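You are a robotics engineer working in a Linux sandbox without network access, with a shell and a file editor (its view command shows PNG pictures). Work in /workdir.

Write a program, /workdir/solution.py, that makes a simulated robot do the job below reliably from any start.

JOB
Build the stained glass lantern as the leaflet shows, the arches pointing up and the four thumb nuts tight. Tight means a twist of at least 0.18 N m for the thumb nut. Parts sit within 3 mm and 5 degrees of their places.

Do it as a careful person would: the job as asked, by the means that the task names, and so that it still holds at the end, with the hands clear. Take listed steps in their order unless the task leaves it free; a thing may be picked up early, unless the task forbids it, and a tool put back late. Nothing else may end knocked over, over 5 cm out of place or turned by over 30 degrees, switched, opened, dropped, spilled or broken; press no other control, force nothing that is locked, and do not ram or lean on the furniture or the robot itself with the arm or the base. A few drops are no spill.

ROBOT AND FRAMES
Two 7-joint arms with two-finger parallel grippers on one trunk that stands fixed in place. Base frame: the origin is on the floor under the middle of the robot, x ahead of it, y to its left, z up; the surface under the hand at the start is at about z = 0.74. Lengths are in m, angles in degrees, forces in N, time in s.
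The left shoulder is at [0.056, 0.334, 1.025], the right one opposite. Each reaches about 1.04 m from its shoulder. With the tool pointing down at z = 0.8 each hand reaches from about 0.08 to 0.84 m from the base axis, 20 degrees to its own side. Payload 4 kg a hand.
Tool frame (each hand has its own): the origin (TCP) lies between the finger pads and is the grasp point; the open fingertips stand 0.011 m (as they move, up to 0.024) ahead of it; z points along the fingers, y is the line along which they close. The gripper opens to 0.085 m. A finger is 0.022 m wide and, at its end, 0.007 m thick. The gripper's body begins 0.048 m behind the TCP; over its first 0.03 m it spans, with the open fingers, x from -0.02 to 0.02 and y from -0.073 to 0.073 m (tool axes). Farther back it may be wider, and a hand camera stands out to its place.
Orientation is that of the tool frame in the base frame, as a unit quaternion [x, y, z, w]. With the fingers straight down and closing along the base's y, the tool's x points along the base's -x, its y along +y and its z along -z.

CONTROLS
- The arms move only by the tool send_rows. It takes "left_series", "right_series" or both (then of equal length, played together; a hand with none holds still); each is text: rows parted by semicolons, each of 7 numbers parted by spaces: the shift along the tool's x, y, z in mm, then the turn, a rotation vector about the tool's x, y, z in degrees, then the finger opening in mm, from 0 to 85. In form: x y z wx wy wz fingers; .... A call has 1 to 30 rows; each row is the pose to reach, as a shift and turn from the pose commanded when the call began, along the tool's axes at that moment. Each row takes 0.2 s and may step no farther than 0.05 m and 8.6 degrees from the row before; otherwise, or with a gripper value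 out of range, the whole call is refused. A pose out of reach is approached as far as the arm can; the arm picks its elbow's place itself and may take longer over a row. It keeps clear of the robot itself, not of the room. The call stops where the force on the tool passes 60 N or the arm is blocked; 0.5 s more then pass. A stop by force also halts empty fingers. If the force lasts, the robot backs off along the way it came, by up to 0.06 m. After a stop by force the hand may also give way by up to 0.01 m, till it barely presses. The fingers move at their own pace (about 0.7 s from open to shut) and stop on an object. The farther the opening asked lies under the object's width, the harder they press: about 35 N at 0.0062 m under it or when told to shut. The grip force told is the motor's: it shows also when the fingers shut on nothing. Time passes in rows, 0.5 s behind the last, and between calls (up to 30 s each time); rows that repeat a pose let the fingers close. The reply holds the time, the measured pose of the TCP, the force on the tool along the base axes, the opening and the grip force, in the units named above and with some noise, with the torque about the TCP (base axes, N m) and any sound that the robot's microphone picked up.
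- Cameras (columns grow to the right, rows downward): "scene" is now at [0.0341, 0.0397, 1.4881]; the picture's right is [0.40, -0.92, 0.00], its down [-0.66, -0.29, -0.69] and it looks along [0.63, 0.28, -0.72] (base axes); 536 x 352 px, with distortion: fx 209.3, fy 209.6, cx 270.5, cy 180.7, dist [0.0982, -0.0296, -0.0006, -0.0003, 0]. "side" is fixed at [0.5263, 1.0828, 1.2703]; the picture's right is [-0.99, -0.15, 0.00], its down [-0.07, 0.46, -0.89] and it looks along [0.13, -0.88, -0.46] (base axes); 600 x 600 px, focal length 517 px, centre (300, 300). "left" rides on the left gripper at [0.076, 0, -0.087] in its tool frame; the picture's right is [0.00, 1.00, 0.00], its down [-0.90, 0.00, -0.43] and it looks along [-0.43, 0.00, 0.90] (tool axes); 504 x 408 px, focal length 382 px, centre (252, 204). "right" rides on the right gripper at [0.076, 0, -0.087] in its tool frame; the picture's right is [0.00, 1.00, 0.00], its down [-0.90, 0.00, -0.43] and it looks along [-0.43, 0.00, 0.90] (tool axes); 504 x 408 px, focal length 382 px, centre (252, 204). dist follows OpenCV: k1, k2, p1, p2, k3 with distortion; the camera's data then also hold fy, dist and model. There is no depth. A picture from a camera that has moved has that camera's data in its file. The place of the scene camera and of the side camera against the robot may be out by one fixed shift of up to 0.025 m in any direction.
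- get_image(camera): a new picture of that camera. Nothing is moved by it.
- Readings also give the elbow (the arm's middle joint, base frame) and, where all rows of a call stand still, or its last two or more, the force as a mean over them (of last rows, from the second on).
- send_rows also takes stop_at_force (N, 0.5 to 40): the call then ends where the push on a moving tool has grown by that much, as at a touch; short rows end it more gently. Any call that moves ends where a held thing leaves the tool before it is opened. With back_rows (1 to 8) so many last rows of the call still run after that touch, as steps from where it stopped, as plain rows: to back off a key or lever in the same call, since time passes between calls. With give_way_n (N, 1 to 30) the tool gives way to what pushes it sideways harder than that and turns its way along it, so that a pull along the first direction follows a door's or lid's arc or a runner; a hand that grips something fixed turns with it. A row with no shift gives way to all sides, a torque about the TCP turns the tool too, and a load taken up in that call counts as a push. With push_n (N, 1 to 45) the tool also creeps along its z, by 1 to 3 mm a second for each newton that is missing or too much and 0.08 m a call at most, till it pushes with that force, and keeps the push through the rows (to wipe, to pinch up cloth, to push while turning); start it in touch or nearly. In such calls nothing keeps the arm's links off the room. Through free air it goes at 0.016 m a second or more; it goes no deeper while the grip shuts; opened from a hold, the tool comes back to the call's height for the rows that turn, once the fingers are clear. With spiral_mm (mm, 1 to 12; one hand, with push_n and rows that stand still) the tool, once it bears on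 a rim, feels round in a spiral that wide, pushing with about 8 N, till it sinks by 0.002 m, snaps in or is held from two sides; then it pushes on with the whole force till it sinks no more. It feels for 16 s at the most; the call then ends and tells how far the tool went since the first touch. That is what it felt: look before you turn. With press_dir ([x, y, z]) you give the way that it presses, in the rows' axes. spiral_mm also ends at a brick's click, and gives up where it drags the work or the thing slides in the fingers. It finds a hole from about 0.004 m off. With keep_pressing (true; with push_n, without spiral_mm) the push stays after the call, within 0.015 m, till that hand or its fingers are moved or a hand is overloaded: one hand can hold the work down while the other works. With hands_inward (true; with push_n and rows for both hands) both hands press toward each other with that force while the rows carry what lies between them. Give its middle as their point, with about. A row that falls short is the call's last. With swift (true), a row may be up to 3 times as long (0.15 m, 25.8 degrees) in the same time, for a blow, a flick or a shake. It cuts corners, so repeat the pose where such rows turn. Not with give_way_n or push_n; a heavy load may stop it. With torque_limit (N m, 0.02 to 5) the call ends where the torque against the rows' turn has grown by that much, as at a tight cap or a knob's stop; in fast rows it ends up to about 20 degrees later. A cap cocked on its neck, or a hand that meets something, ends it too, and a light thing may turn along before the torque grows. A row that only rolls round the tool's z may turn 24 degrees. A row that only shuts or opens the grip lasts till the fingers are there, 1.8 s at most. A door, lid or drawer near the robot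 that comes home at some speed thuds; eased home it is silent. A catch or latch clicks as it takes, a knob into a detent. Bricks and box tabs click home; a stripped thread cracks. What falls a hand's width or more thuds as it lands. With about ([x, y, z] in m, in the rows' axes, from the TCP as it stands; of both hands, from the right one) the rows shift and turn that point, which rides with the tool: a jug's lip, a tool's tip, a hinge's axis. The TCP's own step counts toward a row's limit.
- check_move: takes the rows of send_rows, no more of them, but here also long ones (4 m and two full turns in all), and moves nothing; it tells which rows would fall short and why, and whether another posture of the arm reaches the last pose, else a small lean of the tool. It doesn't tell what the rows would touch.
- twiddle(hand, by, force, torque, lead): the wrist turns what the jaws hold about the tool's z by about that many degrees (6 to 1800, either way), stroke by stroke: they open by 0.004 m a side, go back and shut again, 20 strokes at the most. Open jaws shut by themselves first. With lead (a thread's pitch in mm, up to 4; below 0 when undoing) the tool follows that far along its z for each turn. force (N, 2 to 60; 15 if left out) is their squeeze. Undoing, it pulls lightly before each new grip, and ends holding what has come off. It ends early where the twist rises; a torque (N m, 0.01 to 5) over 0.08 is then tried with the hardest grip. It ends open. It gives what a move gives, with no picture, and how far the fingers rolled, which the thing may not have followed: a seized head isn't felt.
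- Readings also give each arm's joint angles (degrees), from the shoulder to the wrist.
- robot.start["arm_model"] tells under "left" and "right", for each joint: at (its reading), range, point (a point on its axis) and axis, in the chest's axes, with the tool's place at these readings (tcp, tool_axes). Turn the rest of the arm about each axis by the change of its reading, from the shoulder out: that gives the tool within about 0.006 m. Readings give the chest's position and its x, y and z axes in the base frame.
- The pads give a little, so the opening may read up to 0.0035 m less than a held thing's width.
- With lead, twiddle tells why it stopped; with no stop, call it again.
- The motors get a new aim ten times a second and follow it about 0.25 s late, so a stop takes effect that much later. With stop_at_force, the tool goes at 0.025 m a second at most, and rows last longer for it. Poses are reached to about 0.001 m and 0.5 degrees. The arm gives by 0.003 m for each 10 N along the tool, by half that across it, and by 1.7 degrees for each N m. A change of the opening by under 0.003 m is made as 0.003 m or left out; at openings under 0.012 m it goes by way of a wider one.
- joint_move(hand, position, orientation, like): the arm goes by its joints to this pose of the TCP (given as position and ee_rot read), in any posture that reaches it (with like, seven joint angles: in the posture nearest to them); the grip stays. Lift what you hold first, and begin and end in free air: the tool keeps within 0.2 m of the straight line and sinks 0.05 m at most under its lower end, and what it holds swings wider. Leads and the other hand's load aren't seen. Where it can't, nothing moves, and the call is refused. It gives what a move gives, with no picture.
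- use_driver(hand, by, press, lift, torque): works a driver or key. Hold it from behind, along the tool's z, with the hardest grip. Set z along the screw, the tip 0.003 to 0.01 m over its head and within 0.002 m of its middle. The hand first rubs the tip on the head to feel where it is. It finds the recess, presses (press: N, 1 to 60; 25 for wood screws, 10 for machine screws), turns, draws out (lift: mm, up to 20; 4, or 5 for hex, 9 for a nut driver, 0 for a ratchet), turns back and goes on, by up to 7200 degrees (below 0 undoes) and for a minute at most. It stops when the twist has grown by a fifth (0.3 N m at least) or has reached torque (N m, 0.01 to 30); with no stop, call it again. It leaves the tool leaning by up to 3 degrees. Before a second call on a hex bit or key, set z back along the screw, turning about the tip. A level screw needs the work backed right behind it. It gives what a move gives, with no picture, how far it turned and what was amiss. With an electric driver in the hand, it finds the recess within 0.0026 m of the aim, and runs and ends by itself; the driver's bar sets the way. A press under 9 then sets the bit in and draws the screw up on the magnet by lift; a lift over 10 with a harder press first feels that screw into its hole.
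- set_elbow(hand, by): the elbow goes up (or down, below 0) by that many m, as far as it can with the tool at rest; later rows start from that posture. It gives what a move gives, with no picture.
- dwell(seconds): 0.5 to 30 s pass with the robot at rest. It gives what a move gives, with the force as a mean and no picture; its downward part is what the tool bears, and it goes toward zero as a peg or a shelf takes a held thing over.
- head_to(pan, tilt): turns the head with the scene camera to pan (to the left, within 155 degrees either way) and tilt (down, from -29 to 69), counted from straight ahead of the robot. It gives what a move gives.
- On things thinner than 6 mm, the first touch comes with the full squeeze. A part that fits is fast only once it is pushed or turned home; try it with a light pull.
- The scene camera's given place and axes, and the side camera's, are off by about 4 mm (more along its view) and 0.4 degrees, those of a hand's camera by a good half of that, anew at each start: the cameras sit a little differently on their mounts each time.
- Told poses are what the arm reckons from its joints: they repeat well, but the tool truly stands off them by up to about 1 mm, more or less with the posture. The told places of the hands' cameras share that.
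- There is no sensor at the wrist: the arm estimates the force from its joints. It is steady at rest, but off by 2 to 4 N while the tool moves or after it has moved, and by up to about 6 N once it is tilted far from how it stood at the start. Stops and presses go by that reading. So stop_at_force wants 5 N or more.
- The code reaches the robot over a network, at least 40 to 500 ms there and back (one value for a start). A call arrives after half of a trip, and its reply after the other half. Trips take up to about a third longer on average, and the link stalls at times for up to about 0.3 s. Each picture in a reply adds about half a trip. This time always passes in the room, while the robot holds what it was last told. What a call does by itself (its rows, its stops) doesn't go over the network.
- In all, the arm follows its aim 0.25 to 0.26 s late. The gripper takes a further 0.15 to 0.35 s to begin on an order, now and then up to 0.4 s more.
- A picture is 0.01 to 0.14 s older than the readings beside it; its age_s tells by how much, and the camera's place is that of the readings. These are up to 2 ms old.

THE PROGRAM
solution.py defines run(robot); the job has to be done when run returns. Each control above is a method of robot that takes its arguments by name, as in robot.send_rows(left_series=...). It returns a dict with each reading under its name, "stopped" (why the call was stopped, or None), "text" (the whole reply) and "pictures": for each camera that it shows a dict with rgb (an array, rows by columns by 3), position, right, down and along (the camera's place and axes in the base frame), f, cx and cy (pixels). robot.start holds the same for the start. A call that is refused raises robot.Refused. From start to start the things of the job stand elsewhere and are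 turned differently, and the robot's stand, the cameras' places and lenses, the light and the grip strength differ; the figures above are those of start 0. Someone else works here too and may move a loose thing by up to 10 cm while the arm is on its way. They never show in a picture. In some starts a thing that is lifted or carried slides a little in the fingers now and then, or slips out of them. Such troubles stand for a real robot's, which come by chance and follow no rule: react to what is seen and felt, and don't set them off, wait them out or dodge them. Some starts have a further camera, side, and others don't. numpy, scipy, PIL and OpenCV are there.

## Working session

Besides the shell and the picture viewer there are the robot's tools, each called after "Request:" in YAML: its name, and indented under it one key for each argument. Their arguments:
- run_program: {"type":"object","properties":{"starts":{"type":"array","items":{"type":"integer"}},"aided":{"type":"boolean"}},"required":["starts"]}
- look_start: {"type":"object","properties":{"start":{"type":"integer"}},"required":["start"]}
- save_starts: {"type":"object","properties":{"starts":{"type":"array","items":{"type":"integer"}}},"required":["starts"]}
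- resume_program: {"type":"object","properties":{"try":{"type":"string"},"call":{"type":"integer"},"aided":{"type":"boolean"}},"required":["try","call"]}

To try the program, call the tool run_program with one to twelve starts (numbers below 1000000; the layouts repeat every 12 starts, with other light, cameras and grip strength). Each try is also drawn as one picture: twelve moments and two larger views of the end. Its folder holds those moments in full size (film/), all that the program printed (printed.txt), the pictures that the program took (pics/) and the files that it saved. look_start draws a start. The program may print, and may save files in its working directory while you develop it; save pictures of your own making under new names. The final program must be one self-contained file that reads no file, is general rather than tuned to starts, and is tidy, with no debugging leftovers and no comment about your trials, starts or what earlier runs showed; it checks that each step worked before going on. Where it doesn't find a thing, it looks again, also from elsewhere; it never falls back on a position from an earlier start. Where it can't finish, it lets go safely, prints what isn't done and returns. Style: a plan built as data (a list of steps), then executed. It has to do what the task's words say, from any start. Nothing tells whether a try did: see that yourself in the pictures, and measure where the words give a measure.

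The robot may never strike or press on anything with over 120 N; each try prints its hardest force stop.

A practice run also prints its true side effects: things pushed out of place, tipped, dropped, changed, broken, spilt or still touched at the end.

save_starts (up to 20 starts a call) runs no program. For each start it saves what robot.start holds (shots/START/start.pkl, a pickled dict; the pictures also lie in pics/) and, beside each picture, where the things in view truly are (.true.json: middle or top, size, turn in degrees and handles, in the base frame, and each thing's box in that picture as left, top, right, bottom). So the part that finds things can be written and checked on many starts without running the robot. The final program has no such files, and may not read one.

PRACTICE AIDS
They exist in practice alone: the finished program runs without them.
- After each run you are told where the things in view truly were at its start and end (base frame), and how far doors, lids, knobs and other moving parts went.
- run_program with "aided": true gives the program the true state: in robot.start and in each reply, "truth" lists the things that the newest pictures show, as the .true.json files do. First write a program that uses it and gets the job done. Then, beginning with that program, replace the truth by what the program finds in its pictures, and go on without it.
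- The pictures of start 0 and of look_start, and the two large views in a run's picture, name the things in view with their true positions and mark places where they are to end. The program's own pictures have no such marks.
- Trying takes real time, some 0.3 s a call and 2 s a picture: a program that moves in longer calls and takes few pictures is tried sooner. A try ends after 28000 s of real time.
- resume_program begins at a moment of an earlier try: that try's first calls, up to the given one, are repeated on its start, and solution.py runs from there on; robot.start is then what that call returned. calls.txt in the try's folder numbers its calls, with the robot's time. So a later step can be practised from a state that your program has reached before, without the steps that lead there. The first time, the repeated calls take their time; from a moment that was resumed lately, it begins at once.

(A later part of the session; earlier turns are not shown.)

```bash
cd /workdir && cat src/a_head.py src/b_shapes.py
```

```text
"""Build the stained glass lantern with two arms, guided by the hand cameras.

Lengths are in mm and angles in degrees. A pose is a 4 x 4 matrix in the base frame of the robot.
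Every part has its origin in the middle of its underside, with z up.
"""

import heapq
import itertools
from dataclasses import dataclass, field, replace
from functools import cached_property, lru_cache

import cv2
import numpy as np
from scipy.optimize import linear_sum_assignment
from scipy.spatial import ConvexHull, cKDTree
from scipy.spatial.transform import Rotation


class Trouble(Exception):
    """A step did not work out; it may be tried again."""


class DeadEnd(Trouble):
    """A step cannot be done."""


# ---------------------------------------------------------------- poses

UP = np.array([0.0, 0.0, 1.0])
DOWNWARD = np.diag([-1.0, 1.0, -1.0, 1.0])


def shift(x=0.0, y=0.0, z=0.0):
    pose = np.eye(4)
    pose[:3, 3] = x, y, z
    return pose


def turn(x=0.0, y=0.0, z=0.0):
    """The turn by a rotation vector."""
    pose = np.eye(4)
    pose[:3, :3] = Rotation.from_rotvec([x, y, z], degrees=True).as_matrix()
    return pose


def placed(x, y, z, yaw=0.0):
    return shift(x, y, z) @ turn(z=yaw)


def inverse(pose):
    return np.linalg.inv(pose)


def moved(pose, points):
    return np.asarray(points, float) @ pose[:3, :3].T + pose[:3, 3]


def turn_of(pose):
    return Rotation.from_matrix(pose[:3, :3]).as_rotvec(degrees=True)


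def turned_about(pose, pivot, rotation):
    return shift(*pivot) @ turn(*rotation) @ shift(*-np.asarray(pivot)) @ pose


def steps_between(start, goal, largest_turn):
    change = inverse(start) @ goal
    count = int(norm(turn_of(change)) / largest_turn) + 1
    return [start @ shift(*t * change[:3, 3]) @ turn(*t * turn_of(change)) for t in np.arange(1, count + 1) / count]


def heading(vector):
    return np.degrees(np.arctan2(vector[1], vector[0]))


def wrapped(angle, period=360.0):
    return (angle + period / 2) % period - period / 2


def norm(vector):
    return float(np.linalg.norm(vector))


def unit(vectors):
    return vectors / (np.linalg.norm(vectors, axis=-1, keepdims=True) + 1e-9)


def angle_between(one, other):
    return float(np.degrees(np.arctan2(norm(np.cross(one, other)), np.dot(one, other))))


def swing_and_yaw(pose):
    """Splits a pose into the lean of its z axis from upright (a rotation vector) and a yaw."""
    swing = unit(np.cross(UP, pose[:3, 2])) * lean_of(pose)
    return swing, heading((turn(*-swing) @ pose)[:3, 0])


def lean_of(pose):
    return float(np.degrees(np.arctan2(np.hypot(*pose[:2, 2]), pose[2, 2])))


def tool_pose(place, yaw, tilt=0.0):
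    """The hand points down, its camera looks toward yaw; tilt swings the fingertips that way."""
    return placed(*place, yaw) @ turn(y=-tilt) @ DOWNWARD


# ---------------------------------------------------------------- shapes

class Shape:
    """Sharp edges (rows of point and direction), cones, whose outline depends on the eye, and convex lumps."""

    def __init__(self, edges=(), cones=(), lumps=()):
        self.edges = np.vstack([np.empty((0, 6)), *edges])
        self.cones, self.lumps = list(cones), list(lumps)

    def __add__(self, other):
        return Shape([self.edges, other.edges], self.cones + other.cones, self.lumps + other.lumps)

    @cached_property
    def solids(self):
        return [hull(lump) for lump in self.lumps]

    @cached_property
    def corners(self):
        return np.vstack(self.lumps)

    @cached_property
    def skin(self):
        """Points all over the surface."""
        points = [self.corners, self.edges[:, :3]]
        for triangle in (lump[corners] for lump in self.lumps for corners in ConvexHull(lump).simplices):
            count = int(np.ptp(triangle, axis=0).max() / 3) + 1
            i, j = np.triu_indices(count + 1)
            points.append(np.column_stack([i, j - i, count - j]) @ triangle / count)
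        points = np.vstack(points)
        return points[np.unique(np.round(points / 4), axis=0, return_index=True)[1]]

    def outline(self, eye):
        edges = [self.edges]
        for x, y, z0, r0, z1, r1 in self.cones:
            width = (r0 + (r1 - r0) * (eye[2] - z0) / (z1 - z0)) / max(np.hypot(eye[0] - x, eye[1] - y), 1e-6)
            if abs(width) < 1:
                for angle in np.arctan2(eye[1] - y, eye[0] - x) + np.arccos(width) * np.array([1, -1]):
                    c, s = np.cos(angle), np.sin(angle)
                    edges.append(line_edge((x + r0 * c, y + r0 * s, z0), (x + r1 * c, y + r1 * s, z1)))
        return np.vstack(edges)


def line_edge(start, end, spacing=2.5):
    way = np.subtract(end, start, dtype=float)
    count = max(round(norm(way) / spacing), 1)
    shares = (np.arange(count)[:, None] + 0.5) / count
    return np.hstack([start + shares * way, np.tile(way / norm(way), (count, 1))])


def circle_edge(x, y, z, radius):
    angles = np.linspace(0, 2 * np.pi, max(round(2.5 * radius), 14), endpoint=False)
    c, s = np.cos(angles), np.sin(angles)
    return np.column_stack([x + radius * c, y + radius * s, z + 0 * c, -s, c, 0 * c])


def loop_edge(corners, z, spacing=2.5):
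    return np.vstack([line_edge((*a, z), (*b, z), spacing) for a, b in zip(corners, corners[1:] + corners[:1])])


def rectangle(half_x, half_y, x=0.0, y=0.0):
    return [(x - half_x, y - half_y), (x + half_x, y - half_y), (x + half_x, y + half_y), (x - half_x, y + half_y)]


def hull(points):
    """The convex solid round the points, as planes whose normals point out."""
    return np.unique(ConvexHull(points).equations.round(5), axis=0)


def block(corners, z0, z1):
    edges = [loop_edge(corners, z0), loop_edge(corners, z1)] + [line_edge((*c, z0), (*c, z1)) for c in corners]
    return Shape(edges, lumps=[np.array([(*corner, z) for corner in corners for z in (z0, z1)], float)])


def lathe(profile, x=0.0, y=0.0, smooth=()):
    """A round body from its profile, a list of (height, radius); at the smooth heights it shows no edge."""
    cones = [(x, y, z0, r0, z1, r1) for (z0, r0), (z1, r1) in zip(profile, profile[1:]) if z1 > z0]
    rim = circle_edge(0, 0, 0, 8)[:, :3] / 8
    lumps = [np.vstack([rim * r0 + (x, y, z0), rim * r1 + (x, y, z1)]) for _, _, z0, r0, z1, r1 in cones]
    return Shape([circle_edge(x, y, z, r) for z, r in profile if r > 1.5 and z not in smooth], cones, lumps)


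TABLE = 740.0
PLATE_TOP, ROD_TOP, ROD_SPACING, THREAD_PITCH = 18.0, 135.0, 46.0, 1.0
POST_LENGTH, POCKET_DEPTH, PANE_HEIGHT, CROWN_THICKNESS, COLLAR_TOP = 110.0, 5.0, 104.0, 4.0, 18.0
POST_FOOT = PLATE_TOP - POCKET_DEPTH
POST_TOP = POST_FOOT + POST_LENGTH
CROWN_TOP = POST_TOP + CROWN_THICKNESS
CORNERS = rectangle(ROD_SPACING, ROD_SPACING)
WINDOW = [(-21, 13), (21, 13), (21, 62), (19, 72), (15, 80), (0, 92), (-15, 80), (-19, 72), (-21, 62)]
DIAMOND = [(0, 30.5), (13, 50.5), (0, 70.5), (-13, 50.5)]
PANE_COLOURS = {"red pane": (2, -1, -1), "yellow pane": (1, 0.5, -1.5),
                "green pane": (-0.7, 1.7, -1), "blue pane": (-1, -0.6, 1.6)}
PANE_LEADS = np.vstack([loop_edge(WINDOW, 0), loop_edge(DIAMOND, 0)])[:, [0, 2, 1, 3, 5, 4]]


def base_shape():
    shape = block(rectangle(67, 67), 4, PLATE_TOP)
    shape += Shape([circle_edge(0, 0, PLATE_TOP + 8.5, radius) for radius in (21.6, 23.6)])
    for x, y in CORNERS:
        rod = lathe([(PLATE_TOP + 3, 3), (ROD_TOP - 2, 3)], x, y)
        shape += Shape([circle_edge(x, y, ROD_TOP, 2), loop_edge(rectangle(11.4, 11.4, x, y), PLATE_TOP)],
                       rod.cones, rod.lumps)
    return shape


def post_shape():
    side = np.array([(10, -10), (10, -2.8), (5.75, -2.8), (5.75, 2.8), (10, 2.8)])
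    section = [tuple(corner) for yaw in range(0, 360, 90) for corner in side @ turn(z=-yaw)[:2, :2]]
    edges = [loop_edge(section, POST_LENGTH, 1.5), loop_edge(section, 0), circle_edge(0, 0, POST_LENGTH, 3.75)]
    edges += [line_edge((*corner, 0), (*corner, POST_LENGTH)) for corner in section if max(np.abs(corner)) > 9]
    return Shape(edges, lumps=block(rectangle(10, 10), 0, POST_LENGTH).lumps)


def pane_shape():
    corners = rectangle(39.25, 2)
    ends = [line_edge((x, -1, z), (x, 1, z), 0.15) for x in (-39.25, 39.25) for z in (0, PANE_HEIGHT)]
    return block(corners, 0, PANE_HEIGHT) + Shape(ends)


def crown_shape():
    holes = [circle_edge(x, y, CROWN_THICKNESS, 3.75) for x, y in CORNERS] + [circle_edge(0, 0, COLLAR_TOP - 2, 25)]
    return (block(rectangle(60, 60), 0, CROWN_THICKNESS) + lathe([(CROWN_THICKNESS, 28), (COLLAR_TOP, 28)])
            + Shape(holes))


@dataclass(frozen=True, eq=False)
class Kind:
    """What is known of a kind of thing before it is seen."""
    name: str
    shape: Shape
    period: float               # the turn after which it looks the same; 0 for round things
    width: float = 0.0          # between the fingers, gripped from above
    tip_height: float = 0.0     # of the fingertips in that grip
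    grip_period: float = 15.0
    leans: tuple = (0,)         # by how much it may be leaned in its slot
    lies_at: float = 90.0       # its lean when it has fallen over
    rises_from: float = 0.0     # the lean from which it rocks back upright
    slots: tuple = ()           # the kind and place of each thing that it carries in the kit


POST = Kind("post", post_shape(), 90, 20, POST_LENGTH - 38, 90)
PANE = Kind("pane", pane_shape(), 180, 4, PANE_HEIGHT - 36, 180, (0, -2.5, 2.5))
CROWN = Kind("crown plate", crown_shape(), 90, 56, CROWN_THICKNESS + 2)
CANDLE = Kind("candle", lathe([(0, 19), (48.5, 19.1)]), 0, 38, 16, rises_from=12)
NUT = Kind("thumb nut", lathe([(0, 12.55), (12, 12.55), (12, 7.9), (16, 4), (20, 6.2), (29.5, 0.7)]), 0, 25.4, 2.5,
           lies_at=123, rises_from=36)
ROOF = Kind("roof", lathe([(0, 24.4), (8, 24.4), (8, 36.1), (10.35, 36.1), (48, 4.5), (52, 4.5), (54.8, 9.25),
                           (66, 9.25), (70.85, 5.1)], smooth=(66,)), 0, 18, 46, lies_at=116, rises_from=28)
BASE = Kind("base", base_shape(), 90, 48, PLATE_TOP + 2, 90)
HOLDER = Kind("post holder", block(rectangle(55, 55), 0, 20), 90,
              slots=[(POST, shift(x, y, 6)) for x, y in rectangle(33, 33)])
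RACK = Kind("pane rack", block(rectangle(52, 95), 0, 22), 180,
            slots=[(PANE, shift(0, y, 6)) for y in (-78, -26, 26, 78)])


def tip_lead(gap):
    """How far the fingertips stand ahead of the TCP."""
    return np.sqrt(57.15 ** 2 - (gap / 2 - 5.4) ** 2) - 32.5


@lru_cache(maxsize=64)
def hand_shape(gap):
    """The hand in the tool frame; its first five lumps are the fingers and the palm."""
    def box(xs, ys, zs):
        return np.array(list(itertools.product(xs, ys, zs)), float)

    tip, inner, knuckle = tip_lead(gap), gap / 2, 65 + gap / 10
    finger = [np.vstack([box((-11, 11), (inner, inner + 7.5), (tip, tip - 38)),
                         box((-11, 11), (inner + 13,), (tip - 20, tip - 38))]),
              np.vstack([box((-14, 14), (inner + 1, inner + 26), (tip - 38,)),
                         box((-20, 20), (inner + 4, inner + 30), (tip - 48,)),
                         box((-20, 20), (6, knuckle), (-58, -90))])]
    body = [box((-30, 28), (-38, 38), (-52, -75)), box((-54, 45), (-39, 39), (-75, -300)),
            box((60, 98), (-24, 24), (-78, -116)), box((40, 85), (-47, 47), (-116, -155))]
    return Shape(lumps=finger + [lump * (1, -1, 1) for lump in finger] + body)


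@dataclass(eq=False)
class Thing:
    kind: Kind
    pose: np.ndarray
    name: str = ""
    riders: list = field(default_factory=list)

    @property
    def place(self):
        return self.pose[:3, 3]

    @property
    def middle(self):
        return moved(self.pose, self.kind.shape.corners[:, 2].max() / 2 * UP)

    @property
    def lowest(self):
        return moved(self.pose, self.kind.shape.corners)[:, 2].min()

    @property
    def pieces(self):
        return [self, *self.riders]

    def move_to(self, pose):
        change = pose @ inverse(self.pose)
        for piece in self.pieces:
            piece.pose = change @ piece.pose

    def edges(self, eye):
        local = self.kind.shape.outline(moved(inverse(self.pose), eye))
        return np.hstack([moved(self.pose, local[:, :3]), local[:, 3:] @ self.pose[:3, :3].T])

    def points(self):
        """Points all over the thing and what rides on it."""
        return np.vstack([moved(piece.pose, piece.kind.shape.skin) for piece in self.pieces])

    def solids(self, margin=0.0):
        return [planes @ inverse(self.pose) - (0, 0, 0, margin) for planes in self.kind.shape.solids]


def alike(kind, pose, other, distance, angle):
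    """Whether two poses of a thing agree, but for turns that leave it looking the same."""
    error, middle = inverse(other) @ pose, Thing(kind, np.eye(4)).middle
    spin = wrapped(swing_and_yaw(error)[1], kind.period) if kind.period else 0
    return norm(moved(error, middle) - middle) < distance and max(lean_of(error), abs(spin)) < angle


def new_thing(kind):
    """A thing as it comes in the kit, standing at the origin of the table."""
    pose = shift(z=TABLE)
    return Thing(kind, pose, kind.name, [Thing(rider, pose @ slot, rider.name) for rider, slot in kind.slots])
```

```bash
cd /workdir && cat -n src/c_vision.py
```

```text
     1	
     2	
     3	# ---------------------------------------------------------------- pictures
     4	
     5	GRAIN = 10.0
     6	
     7	
     8	def sampled(image, pixels, smoothness=cv2.INTER_LINEAR):
     9	    pixels = np.float32(pixels)
    10	    if pixels.size == 0:
    11	        return np.zeros((*pixels.shape[:-1], *image.shape[2:]), np.float32)
    12	    batches = np.array_split(pixels.reshape(len(pixels), -1, 2), len(pixels) // 30000 + 1)
    13	    values = np.concatenate([cv2.remap(image, batch, None, smoothness, borderMode=cv2.BORDER_REPLICATE) for batch in batches])
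    14	    return values.reshape(*pixels.shape[:-1], *image.shape[2:])
    15	
    16	
    17	def hidden(points, eye, solids):
    18	    """Which of the points lie in or behind one of the solids."""
    19	    result = np.zeros(len(points), bool)
    20	    for planes in solids:
    21	        at_point, at_eye = points @ planes[:, :3].T + planes[:, 3], planes[:, :3] @ eye + planes[:, 3]
    22	        crossing = at_point / np.where(at_point == at_eye, 1e-9, at_point - at_eye)
    23	        enters = np.where(at_point > 0, np.where(at_eye > 0, 2, crossing), 0).max(1)
    24	        leaves = np.where((at_eye > 0) & (at_point <= 0), crossing, 1).min(1)
    25	        result |= enters < leaves
    26	    return result
    27	
    28	
    29	def inside(points, solids, margin=0.0):
    30	    """Which of the points lie in one of the solids."""
    31	    result = np.zeros(len(points), bool)
    32	    for planes in solids:
    33	        result |= (points @ planes[:, :3].T + planes[:, 3]).max(1) < margin
    34	    return result
    35	
    36	
    37	def camera_pose(picture):
    38	    left, _, right = np.linalg.svd(np.transpose([picture["right"], picture["down"], picture["along"]]))
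    39	    pose = shift(*np.array(picture["position"]) * 1000)
    40	    pose[:3, :3] = left @ right
    41	    return pose
    42	
    43	
    44	class View:
    45	    """A picture from a hand camera, with the place of the camera and the hand."""
    46	
    47	    def __init__(self, picture, arm):
    48	        self.arm, self.told = arm, camera_pose(picture)
    49	        self.tool = self.told @ inverse(arm.mount)
    50	        self.rgb = np.float32(picture["rgb"])
    51	        self.light = cv2.GaussianBlur(self.rgb, (0, 0), 0.5)
    52	        self.focal, self.centre = picture["f"], np.array([picture["cx"], picture["cy"]]) - 0.5
    53	        fingers = [moved(self.tool, lump) for lump in hand_shape(arm.gap).lumps[:5]]
    54	        self.fingers, self.open = [hull(lump) for lump in fingers], self.beside(fingers)
    55	        self.load = arm.load
    56	        self.load_solids = Thing(arm.load.kind, self.tool @ inverse(arm.grip)).solids(1.0) if arm.load else []
    57	        self.table_colour = np.median(self.rgb[self.open], axis=0)
    58	
    59	    @property
    60	    def camera(self):
    61	        return self.told @ self.arm.mount_error
    62	
    63	    @property
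    64	    def eye(self):
    65	        return self.camera[:3, 3]
    66	
    67	    def pixels(self, points):
    68	        local = moved(inverse(self.camera), points)
    69	        return local[..., :2] / np.maximum(local[..., 2:], 5) * self.focal + self.centre
    70	
    71	    def beside(self, lumps):
    72	        mask = np.zeros(self.rgb.shape[:2], np.uint8)
    73	        for lump in lumps:
    74	            cv2.fillConvexPoly(mask, cv2.convexHull(np.int32(self.pixels(lump))), 1)
    75	        return cv2.dilate(mask, np.ones((19, 19))) == 0
    76	
    77	    def shows(self, points, things, own=None):
    78	        """Which of the points are in the picture and hidden neither by the fingers nor by one of the things."""
    79	        pixels = self.pixels(points)
    80	        shown = np.all((pixels > 3) & (pixels < np.array(self.rgb.shape[1::-1]) - 4), axis=1)
    81	        margin = 3.0 if not self.arm.calibrated else -0.3 if own and own is self.load else 1.0
    82	        solids = [planes - (0, 0, 0, margin) for planes in self.fingers]
    83	        for thing in things:
    84	            if thing is own or thing is not self.load:
    85	                solids += thing.solids(-0.2 if thing is own else 0.6)
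    86	        if own is not self.load:
    87	            solids += self.load_solids
    88	        shown[shown] = ~hidden(points[shown], self.eye, solids)
    89	        return shown
    90	
    91	    def edges_of(self, thing, others):
    92	        """The points and directions of the visible edges of a thing and of what rides on it."""
    93	        things = thing.pieces + [other for other in others if other not in thing.pieces]
    94	        outlines = [(piece, piece.edges(self.eye)) for piece in thing.pieces]
    95	        return np.vstack([edges[self.shows(edges[:, :3], things, piece)] for piece, edges in outlines])
    96	
    97	    def measure(self, edges, width):
    98	        """Seeks the edges in the picture, within width pixels to either side.
    99	
   100	        Gives for each its offset in pixels, its contrast, and how the offset answers to a shift of the point.
   101	        """
   102	        points = edges[:, :3]
   103	        pixels = self.pixels(points)
   104	        along = unit(self.pixels(points + edges[:, 3:] * 0.1) - pixels)
   105	        across = along[:, ::-1] * (-1, 1)
   106	        steps = np.arange(-width - 1, width + 1.01, 0.5)
   107	        profile = np.mean([sampled(self.light, (pixels + k * along)[:, None] + across[:, None] * steps[:, None],
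   108	                                   cv2.INTER_CUBIC) for k in (-1, 0, 1)], axis=0)
   109	        slope = np.linalg.norm(profile[:, 2:] - profile[:, :-2], axis=2)
   110	        contrast = slope / (np.linalg.norm(profile[:, 1:-1], axis=2) + 0.15 * norm(self.table_colour))
   111	        steps = steps[1:-1]
   112	        peaks = np.zeros_like(slope, bool)
   113	        peaks[:, 1:-1] = (slope[:, 1:-1] >= slope[:, 2:]) & (slope[:, 1:-1] >= slope[:, :-2])
   114	        merit = peaks * np.minimum(contrast, 0.25) * np.exp(-(steps / width) ** 2)
   115	        rows, best = np.arange(len(points)), np.clip(merit.argmax(1), 1, len(steps) - 2)
   116	        before, peak, after = (slope[rows, best + k] for k in (-1, 0, 1))
   117	        offsets = steps[best] + 0.25 * (before - after) / np.minimum(before - 2 * peak + after, -1e-9) * peaks[rows, best]
   118	        response = np.stack([((self.pixels(points + 0.1 * axis) - pixels) * across).sum(1) * 10 for axis in np.eye(3)], 1)
   119	        return offsets, contrast[rows, best] * peaks[rows, best], response
   120	
   121	    def colour_at(self, points, things, own=None):
   122	        """The colours of those points that can be seen, as multiples of the colour of the table."""
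   123	        return sampled(self.rgb, self.pixels(points[self.shows(points, things, own)])) / self.table_colour
   124	
   125	    def tones(self):
   126	        """The picture on a log scale, blurred as much as its grain asks, and its slopes as complex numbers."""
   127	        for blur in (0.5, 0.7, 0.9, 1.1, 1.4):
   128	            light = cv2.GaussianBlur(self.rgb, (0, 0), blur) / self.table_colour
   129	            tones = np.uint8(np.clip(50 * np.log2(light + 0.15) + 150, 0, 255))
   130	            slope = cv2.Sobel(tones, cv2.CV_32F, 1, 0) + 1j * cv2.Sobel(tones, cv2.CV_32F, 0, 1)
   131	            if np.median(np.abs(slope).max(2)[self.open]) < GRAIN:
   132	                break
   133	        return tones, slope
   134	
   135	    def unexplained_edges(self, things):
   136	        """The edges in the picture that belong to none of the things.
   137	
   138	        Gives the ray to each, the normal of the plane through it and the eye, and a map of those normals.
   139	        """
   140	        (tones, slope), known = self.tones(), np.zeros(self.open.shape, np.uint8)
   141	        for thing in things:
   142	            columns, rows = np.int32(self.pixels(self.edges_of(thing, things)[:, :3]) + 0.5).T
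   143	            known[rows, columns] = 1
   144	        edges = (cv2.Canny(tones, 25, 50) > 0) & self.open & (cv2.dilate(known, np.ones((5, 5))) == 0)
   145	        doubled = (slope ** 2).sum(2) * edges
   146	        angle = np.arctan2(*(cv2.GaussianBlur(part, (0, 0), 1) for part in (doubled.imag, doubled.real))) / 2
   147	        slant = (np.dstack(np.indices(edges.shape)[::-1]) - self.centre) / self.focal
   148	        rays = unit(np.dstack([slant, np.ones(edges.shape)])) @ self.camera[:3, :3].T
   149	        normals = unit(np.cross(rays, np.dstack([-np.sin(angle), np.cos(angle), 0 * angle]) @ self.camera[:3, :3].T))
   150	        nearness = np.exp(-(cv2.distanceTransform(np.uint8(~edges), cv2.DIST_L2, 5) / 2.5) ** 2)
   151	        return rays[edges][::2], normals[edges][::2], np.float32(normals * nearness[..., None])
   152	
   153	
   154	# ---------------------------------------------------------------- fitting shapes to pictures
   155	
   156	EDGE_NOISE = 1.5
   157	FAINT = 0.035
   158	ON_TABLE = (10, 10, 1, 0, 0, 10)
   159	
   160	
   161	def twist(change):
   162	    return shift(*change[:3]) @ turn(*change[3:])
   163	
   164	
   165	def twist_response(edges, response, frame):
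   166	    """How the offsets of edges answer to shifts along the axes of a frame and turns about them."""
   167	    axes = frame[:3, :3]
   168	    return np.hstack([response @ axes, np.radians(np.cross(edges[:, :3] - frame[:3, 3], response) @ axes)])
   169	
   170	
   171	def robust_step(matrix, offsets, contrast, width, spread, so_far):
   172	    """The change that explains the offsets best, given how far each unknown may be off."""
   173	    trust = np.clip(contrast / 0.15, 0, 1) * (contrast > FAINT) / EDGE_NOISE ** 2
   174	    stiffness = 1 / np.maximum(spread, 1e-6) ** 2
   175	    step = np.zeros(len(spread))
   176	    for tolerance in (1.0, 0.5, 0.3, 0.2, 0.2):
   177	        weighted = matrix.T * trust / (1 + ((offsets - matrix @ step) / (tolerance * width)) ** 2)
   178	        step = np.linalg.solve(weighted @ matrix + np.diag(stiffness), weighted @ offsets - stiffness * so_far)
   179	    return step
   180	
   181	
   182	def fit(thing, views, others, spread=ON_TABLE, frame=None, widths=(6, 4, 2.5, 1.5, 1.5), guess=(0,) * 6):
   183	    """Moves the thing till its edges match the pictures; tells which share of them does.
   184	
   185	    spread says how far it may be off, along and about the axes of the frame, and guess where to begin.
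   186	    """
   187	    frame = shift(*thing.place) if frame is None else frame
   188	    start, change = thing.pose, np.array(guess, float)
   189	    thing.move_to(frame @ twist(change) @ inverse(frame) @ start)
   190	    for width in widths:
   191	        matrix, offsets, contrast = [], [], []
   192	        for view in views:
   193	            edges = view.edges_of(thing, others)
   194	            found = view.measure(edges, width)
   195	            matrix.append(twist_response(edges, found[2], frame @ shift(*change[:3])))
   196	            offsets.append(found[0])
   197	            contrast.append(found[1])
   198	        matrix, offsets, contrast = np.vstack(matrix), np.hstack(offsets), np.hstack(contrast)
   199	        if len(offsets) < 25:
   200	            return 0.0
   201	        step = robust_step(matrix, offsets, contrast, width, np.array(spread), change)
   202	        change += step
   203	        thing.move_to(frame @ twist(change) @ inverse(frame) @ start)
   204	    tolerance = np.maximum(0.8, 0.3 * np.linalg.norm(matrix[:, :3], axis=1))
   205	    return float(np.mean((contrast > 2 * FAINT) & (np.abs(offsets - matrix @ step) < tolerance)))
   206	
   207	
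   208	def best_fit(thing, views, others, guesses, **options):
   209	    """Fits from each of the guesses and keeps the best."""
   210	    start, best, best_pose = thing.pose, 0.0, thing.pose
   211	    for guess in guesses:
   212	        support = fit(thing, views, others, guess=guess, **options)
   213	        if support > best:
   214	            best, best_pose = support, thing.pose
   215	        thing.move_to(start)
   216	    thing.move_to(best_pose)
   217	    return best
   218	
   219	
   220	def calibrate(arm, views, sightings, thing, others):
   221	    """Finds how the camera truly sits on the hand, from where one thing seems to be in views from many sides."""
   222	    frame, start = shift(*thing.place), thing.pose
   223	    spread = np.array([10, 10, 0.7, 0, 0, 10] + [2.5, 2.5, 4] + [0.3] * 3 + [0.4] * 3 * len(views))
   224	    change = np.hstack([np.zeros(12), *(np.array(sightings) - thing.place)])
   225	    for width in (5, 3, 3, 2, 1.5, 1.5):
   226	        matrix, offsets, contrast = [], [], []
   227	        for i, view in enumerate(views):
   228	            own = slice(12 + 3 * i, 15 + 3 * i)
   229	            thing.move_to(frame @ shift(*change[own]) @ twist(change[:6]) @ inverse(frame) @ start)
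   230	            edges = view.edges_of(thing, others)
   231	            found = view.measure(edges, width)
   232	            rows = np.zeros((len(edges), len(spread)))
   233	            rows[:, :6] = twist_response(edges, found[2], frame @ shift(*change[:3]))
   234	            rows[:, 6:12] = -twist_response(edges, found[2], view.camera)
   235	            rows[:, own] = found[2]
   236	            matrix.append(rows)
   237	            offsets.append(found[0])
   238	            contrast.append(found[1])
   239	        change += robust_step(np.vstack(matrix), np.hstack(offsets), np.hstack(contrast), width, spread, change)
   240	        arm.mount_error = twist(change[6:12])
   241	    thing.move_to(frame @ twist(change[:6]) @ inverse(frame) @ start)
   242	    arm.calibrated = True
   243	
   244	
   245	def colour_scores(pane, views, things):
   246	    """How well the glass of a pane matches each of the colours; all 0 if it cannot be seen."""
   247	    glass = moved(pane.pose, list(itertools.product((-31, -27, 27, 31), (-2.1, 2.1), range(24, 96, 4))))
   248	    colours = [colour * view.table_colour for view in views if abs(unit(view.eye - pane.middle) @ pane.pose[:3, 1]) > 0.15
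   249	               for colour in view.colour_at(glass, things, pane)]
   250	    hue = np.median(colours, axis=0) / (1.15, 1, 0.85) if len(colours) >= 10 else np.zeros(3)
   251	    return unit(np.array(list(PANE_COLOURS.values()))) @ unit(hue - hue.mean())
   252	
   253	
   254	def arch_score(pane, views, things):
   255	    """How well the pale window of a pane is seen where it should be, for its pose."""
   256	    grid = np.mgrid[-27:28:2, 10:96:2].reshape(2, -1).T.astype(float)
   257	    inside_of = [[cv2.pointPolygonTest(np.float32(outline), point, False) > 0 for point in map(tuple, grid)]
   258	                 for outline in (WINDOW, DIAMOND)]
   259	    pale, score = np.float32(inside_of[0]) - inside_of[1], 0.0
   260	    for view in views:
   261	        facing = unit(moved(inverse(pane.pose), view.eye) - (0, 0, PANE_HEIGHT / 2))[1]
   262	        points = moved(pane.pose, np.insert(grid, 1, 2.1 * np.sign(facing), axis=1))
   263	        shown = view.shows(points, things, pane)
   264	        if abs(facing) > 0.15 and 0.2 < np.mean(pale[shown] if shown.any() else 0) < 0.8:
   265	            paleness = sampled(view.rgb, view.pixels(points[shown])).min(1)
   266	            score += np.nan_to_num(np.corrcoef(paleness, pale[shown])[0, 1]) * shown.mean()
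   267	    return score
   268	
   269	
   270	def wick_score(candle, views, things):
   271	    """Above 0 if a wick is seen on the top of a candle, below 0 if none is, and 0 if the top is hidden."""
   272	    specks = []
   273	    for view in views:
   274	        plain = cv2.medianBlur(view.rgb, 5).mean(2)
   275	        speck = cv2.dilate(np.abs(view.rgb.mean(2) - plain) / (plain + 20), np.ones((5, 5)))
   276	        wick = moved(candle.pose, [(0, 0, 53), (0, 0, 56)])
   277	        specks += list(sampled(speck, view.pixels(wick[view.shows(wick, things, candle)])))
   278	    return np.median(specks) - 0.05 if specks else 0.0
   279	
   280	
   281	# ---------------------------------------------------------------- searching the table
   282	
   283	class Chart:
   284	    """What some views show of a part of the table, laid out on a grid."""
   285	    CELL = 2.0
   286	
   287	    def __init__(self, views, low, high):
   288	        self.views, self.low = views, np.array(low, float)
   289	        self.size = tuple(int(n) for n in np.subtract(high, low) / self.CELL)
   290	        self.edge_maps = {}
   291	
   292	    def layers(self, height):
   293	        """Each picture as it falls on a level plane, and where it is valid."""
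   294	        grid = np.array([[self.CELL, 0, self.low[0]], [0, self.CELL, self.low[1]], [0, 0, height], [0, 0, 1]])
   295	        for view in self.views:
   296	            lens = np.array([[view.focal, 0, view.centre[0]], [0, view.focal, view.centre[1]], [0, 0, 1]])
   297	            matrix = lens @ inverse(view.camera)[:3] @ grid
   298	            blur = 0.35 * self.CELL * view.focal / max(view.eye[2] - height, 50)
   299	            colours, valid = (cv2.warpPerspective(image, matrix, self.size, flags=cv2.WARP_INVERSE_MAP | cv2.INTER_LINEAR)
   300	                              for image in (cv2.GaussianBlur(view.rgb / view.table_colour, (0, 0), blur),
   301	                                            np.float32(view.open)))
   302	            yield colours, cv2.erode(valid, np.ones((3, 3))) > 0.99
   303	
   304	    def edge_map(self, height):
   305	        """The edges that the views agree on at this height, as complex numbers with twice their direction."""
   306	        if height not in self.edge_maps:
   307	            total, count = 0, 0
   308	            for colours, valid in self.layers(height):
   309	                slope = cv2.Sobel(colours, -1, 1, 0) + 1j * cv2.Sobel(colours, -1, 0, 1)
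   310	                total = total + (slope ** 2).sum(2) / ((np.abs(slope) ** 2).sum(2) + 0.5) * valid
   311	                count = count + valid
   312	            mean = -total / np.maximum(count, 1)
   313	            self.edge_maps[height] = [cv2.GaussianBlur(np.float32(part), (0, 0), 0.8) for part in (mean.real, mean.imag)]
   314	        return self.edge_maps[height]
   315	
   316	    def candidates(self, thing, period, count):
   317	        """The poses, shifted and turned on the table, in which the level edges of the thing match best."""
   318	        eye = thing.place + 450 * UP
   319	        edges = np.vstack([piece.edges(eye) for piece in thing.pieces])
   320	        solids = [planes for piece in thing.pieces for planes in piece.solids(-0.2)]
   321	        edges = edges[~hidden(edges[:, :3], eye, solids) & (np.abs(edges[:, 5]) < 0.5)]
   322	        spots, ways = (edges[:, :2] - eye[:2]) @ (1, 1j) / self.CELL, edges[:, 3:5] @ (1, 1j)
   323	        levels = np.round(edges[:, 2] / 4) * 4
   324	        main_levels = [level for level in np.unique(levels) if np.mean(levels == level) > 0.12]
   325	        radius = int(np.abs(spots).max()) + 2
   326	        best, best_yaw = np.full(self.size[::-1], -1.0), np.zeros(self.size[::-1])
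   327	        for yaw in np.arange(0, max(period, 1), 130 / radius):
   328	            spin, score = np.exp(1j * np.radians(yaw)), 0
   329	            for level in main_levels:
   330	                spot, way = spots[levels == level] * spin + radius * (1 + 1j), ways[levels == level] * spin
   331	                kernel = np.zeros((2 * radius + 1,) * 2, complex)
   332	                np.add.at(kernel, (np.int32(spot.imag + 0.5), np.int32(spot.real + 0.5)), way ** 2 / len(edges))
   333	                for layer, part in zip(self.edge_map(level), (kernel.real, kernel.imag)):
   334	                    score = score + cv2.filter2D(layer, -1, np.float32(part), borderType=cv2.BORDER_CONSTANT)
   335	            best_yaw[score > best] = yaw
   336	            best = np.maximum(best, score)
   337	        rows, columns = np.nonzero(best == cv2.dilate(best, np.ones((9, 9))))
   338	        found = []
   339	        for i in np.argsort(-best[rows, columns])[:count]:
   340	            x, y = self.low + self.CELL * np.array([columns[i], rows[i]])
   341	            found.append((best[rows[i], columns[i]],
   342	                          placed(x, y, 0, best_yaw[rows[i], columns[i]]) @ shift(*-eye[:2]) @ thing.pose))
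   343	        return found
   344	
   345	    def bare(self):
   346	        """Where some view shows the wood of the table."""
   347	        bare = np.zeros(self.size[::-1], bool)
   348	        for colours, valid in self.layers(TABLE):
   349	            brightness = colours.mean(2)
   350	            bare |= valid & (brightness > 0.5) & (np.ptp(colours, axis=2) < 0.25 * brightness)
   351	        return bare
   352	
   353	    def footprint(self, points, size=None):
   354	        mask = np.zeros(size or self.size[::-1], np.uint8)
   355	        return cv2.fillConvexPoly(mask, cv2.convexHull(np.int32((points[:, :2] - self.low) / self.CELL + 0.5)), 1) > 0
   356	
   357	    def read(self, layer, places):
   358	        return sampled(np.float32(layer), (places[..., :2] - self.low) / self.CELL)
   359	
   360	
   361	def edges_in_space(views, things):
   362	    """Points and directions of the edges that several views agree on and that belong to none of the things."""
   363	    found, heights, edges = [view.unexplained_edges(things) for view in views], TABLE + np.arange(0, 220, 2.0), []
   364	    for view, (rays, normals, _) in zip(views, found):
   365	        points = view.eye + rays[:, None] * ((heights - view.eye[2]) / rays[:, 2:])[..., None]
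   366	        level, votes, doubled = np.cross(rays, normals), 0, 0.02
   367	        for other, (_, _, normal_map) in zip(views, found):
   368	            if other is not view:
   369	                seen = sampled(normal_map, other.pixels(points), cv2.INTER_NEAREST)
   370	                crossing = np.einsum("ijk,ik->ij", seen, rays + 1j * level)
   371	                votes, doubled = votes + (seen ** 2).sum(2) - 6 * np.abs(crossing) ** 2, doubled + crossing ** 2
   372	        votes += 6 * (np.abs(doubled) - 0.02)
   373	        best = np.arange(len(rays)), votes.argmax(1)
   374	        slope = np.angle(doubled[best])[:, None] / 2
   375	        edges.append(np.hstack([points[best], level * np.cos(slope) - rays * np.sin(slope)])[votes[best] > 1.5])
   376	    edges = np.vstack(edges)
   377	    return edges[~inside(edges[:, :3], [planes for thing in things for planes in thing.solids(2.5)])]
   378	
   379	
   380	class Matcher:
   381	    """Matches a kind of thing, any way up, to edges in space."""
   382	
   383	    def __init__(self, kind, edges):
   384	        self.kind, self.edges, self.tree = kind, edges, cKDTree(edges[:, :3])
   385	        self.random = np.random.default_rng(0)
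   386	        outline = kind.shape.outline(np.array([900.0, 0, 30]))
   387	        self.model = self.random.permutation(np.vstack([outline, PANE_LEADS]) if kind is PANE else outline)
   388	        self.middle = self.model[:, :3].mean(0)
   389	        self.model[:, :3] -= self.middle
   390	        self.size = np.linalg.norm(self.model[:, :3], axis=1).max()
   391	
   392	    def rate(self, axes, places, count, reach):
   393	        """For each of many poses: the share of so many points of the model that have a like edge within reach."""
   394	        points, ways = (np.einsum("nij,kj->nki", axes, part) for part in np.hsplit(self.model[:count], 2))
   395	        points += places[:, None]
   396	        distance, nearest = self.tree.query(points, distance_upper_bound=reach)
   397	        alike = (self.edges[nearest % len(self.edges), 3:] * ways).sum(2) ** 4
   398	        return np.mean(alike * (1 - np.minimum(distance / reach, 1) ** 2), 1) * (points[..., 2].min(1) > TABLE - reach)
   399	
   400	    def rating(self, pose):
   401	        return self.rate(pose[None, :3, :3], moved(pose, self.middle)[None], 300, 3)[0]
   402	
   403	    def likely_poses(self, count, samples=150000):
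   404	        """Lays random edges of the model on random edges in space, and betters the poses that match best."""
   405	        def drawn(edges):
   406	            edges = self.random.choice(edges, samples)
   407	            way = edges[:, 3:] * self.random.choice((-1, 1), (samples, 1))
   408	            across = unit(np.cross(way, self.random.normal(size=way.shape)))
   409	            return edges[:, :3], np.stack([way, across, np.cross(way, across)], 2)
   410	
   411	        (there, axes_there), (here, axes_here) = drawn(self.edges), drawn(self.model)
   412	        axes = axes_there @ axes_here.transpose(0, 2, 1)
   413	        places, reach = there - np.einsum("nij,nj->ni", axes, here), min(self.size / 8 + 2, 7)
   414	        for points, kept in ((14, 8000), (70, 400)):
   415	            best = np.argsort(-self.rate(axes, places, points, reach))[:kept]
   416	            axes, places = axes[best], places[best]
   417	        for step in (4, 2, 1):
   418	            rates = self.rate(axes, places, 100, min(reach, 2 + step))
   419	            for turns, shifts in self.random.normal(size=(10, 2, *places.shape)) * step:
   420	                trial = Rotation.from_rotvec(0.7 * turns / self.size).as_matrix() @ axes, places + 0.5 * shifts
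   421	                new_rates = self.rate(*trial, 100, min(reach, 2 + step))
   422	                better = new_rates > rates
   423	                axes[better], places[better], rates[better] = trial[0][better], trial[1][better], new_rates[better]
   424	        poses = []
   425	        for i in np.argsort(-rates):
   426	            pose = shift(*places[i] - axes[i] @ self.middle)
   427	            pose[:3, :3] = axes[i]
   428	            if len(poses) < count and not any(alike(self.kind, pose, other, reach, 20) for other in poses):
   429	                poses.append(pose)
   430	        return poses
```

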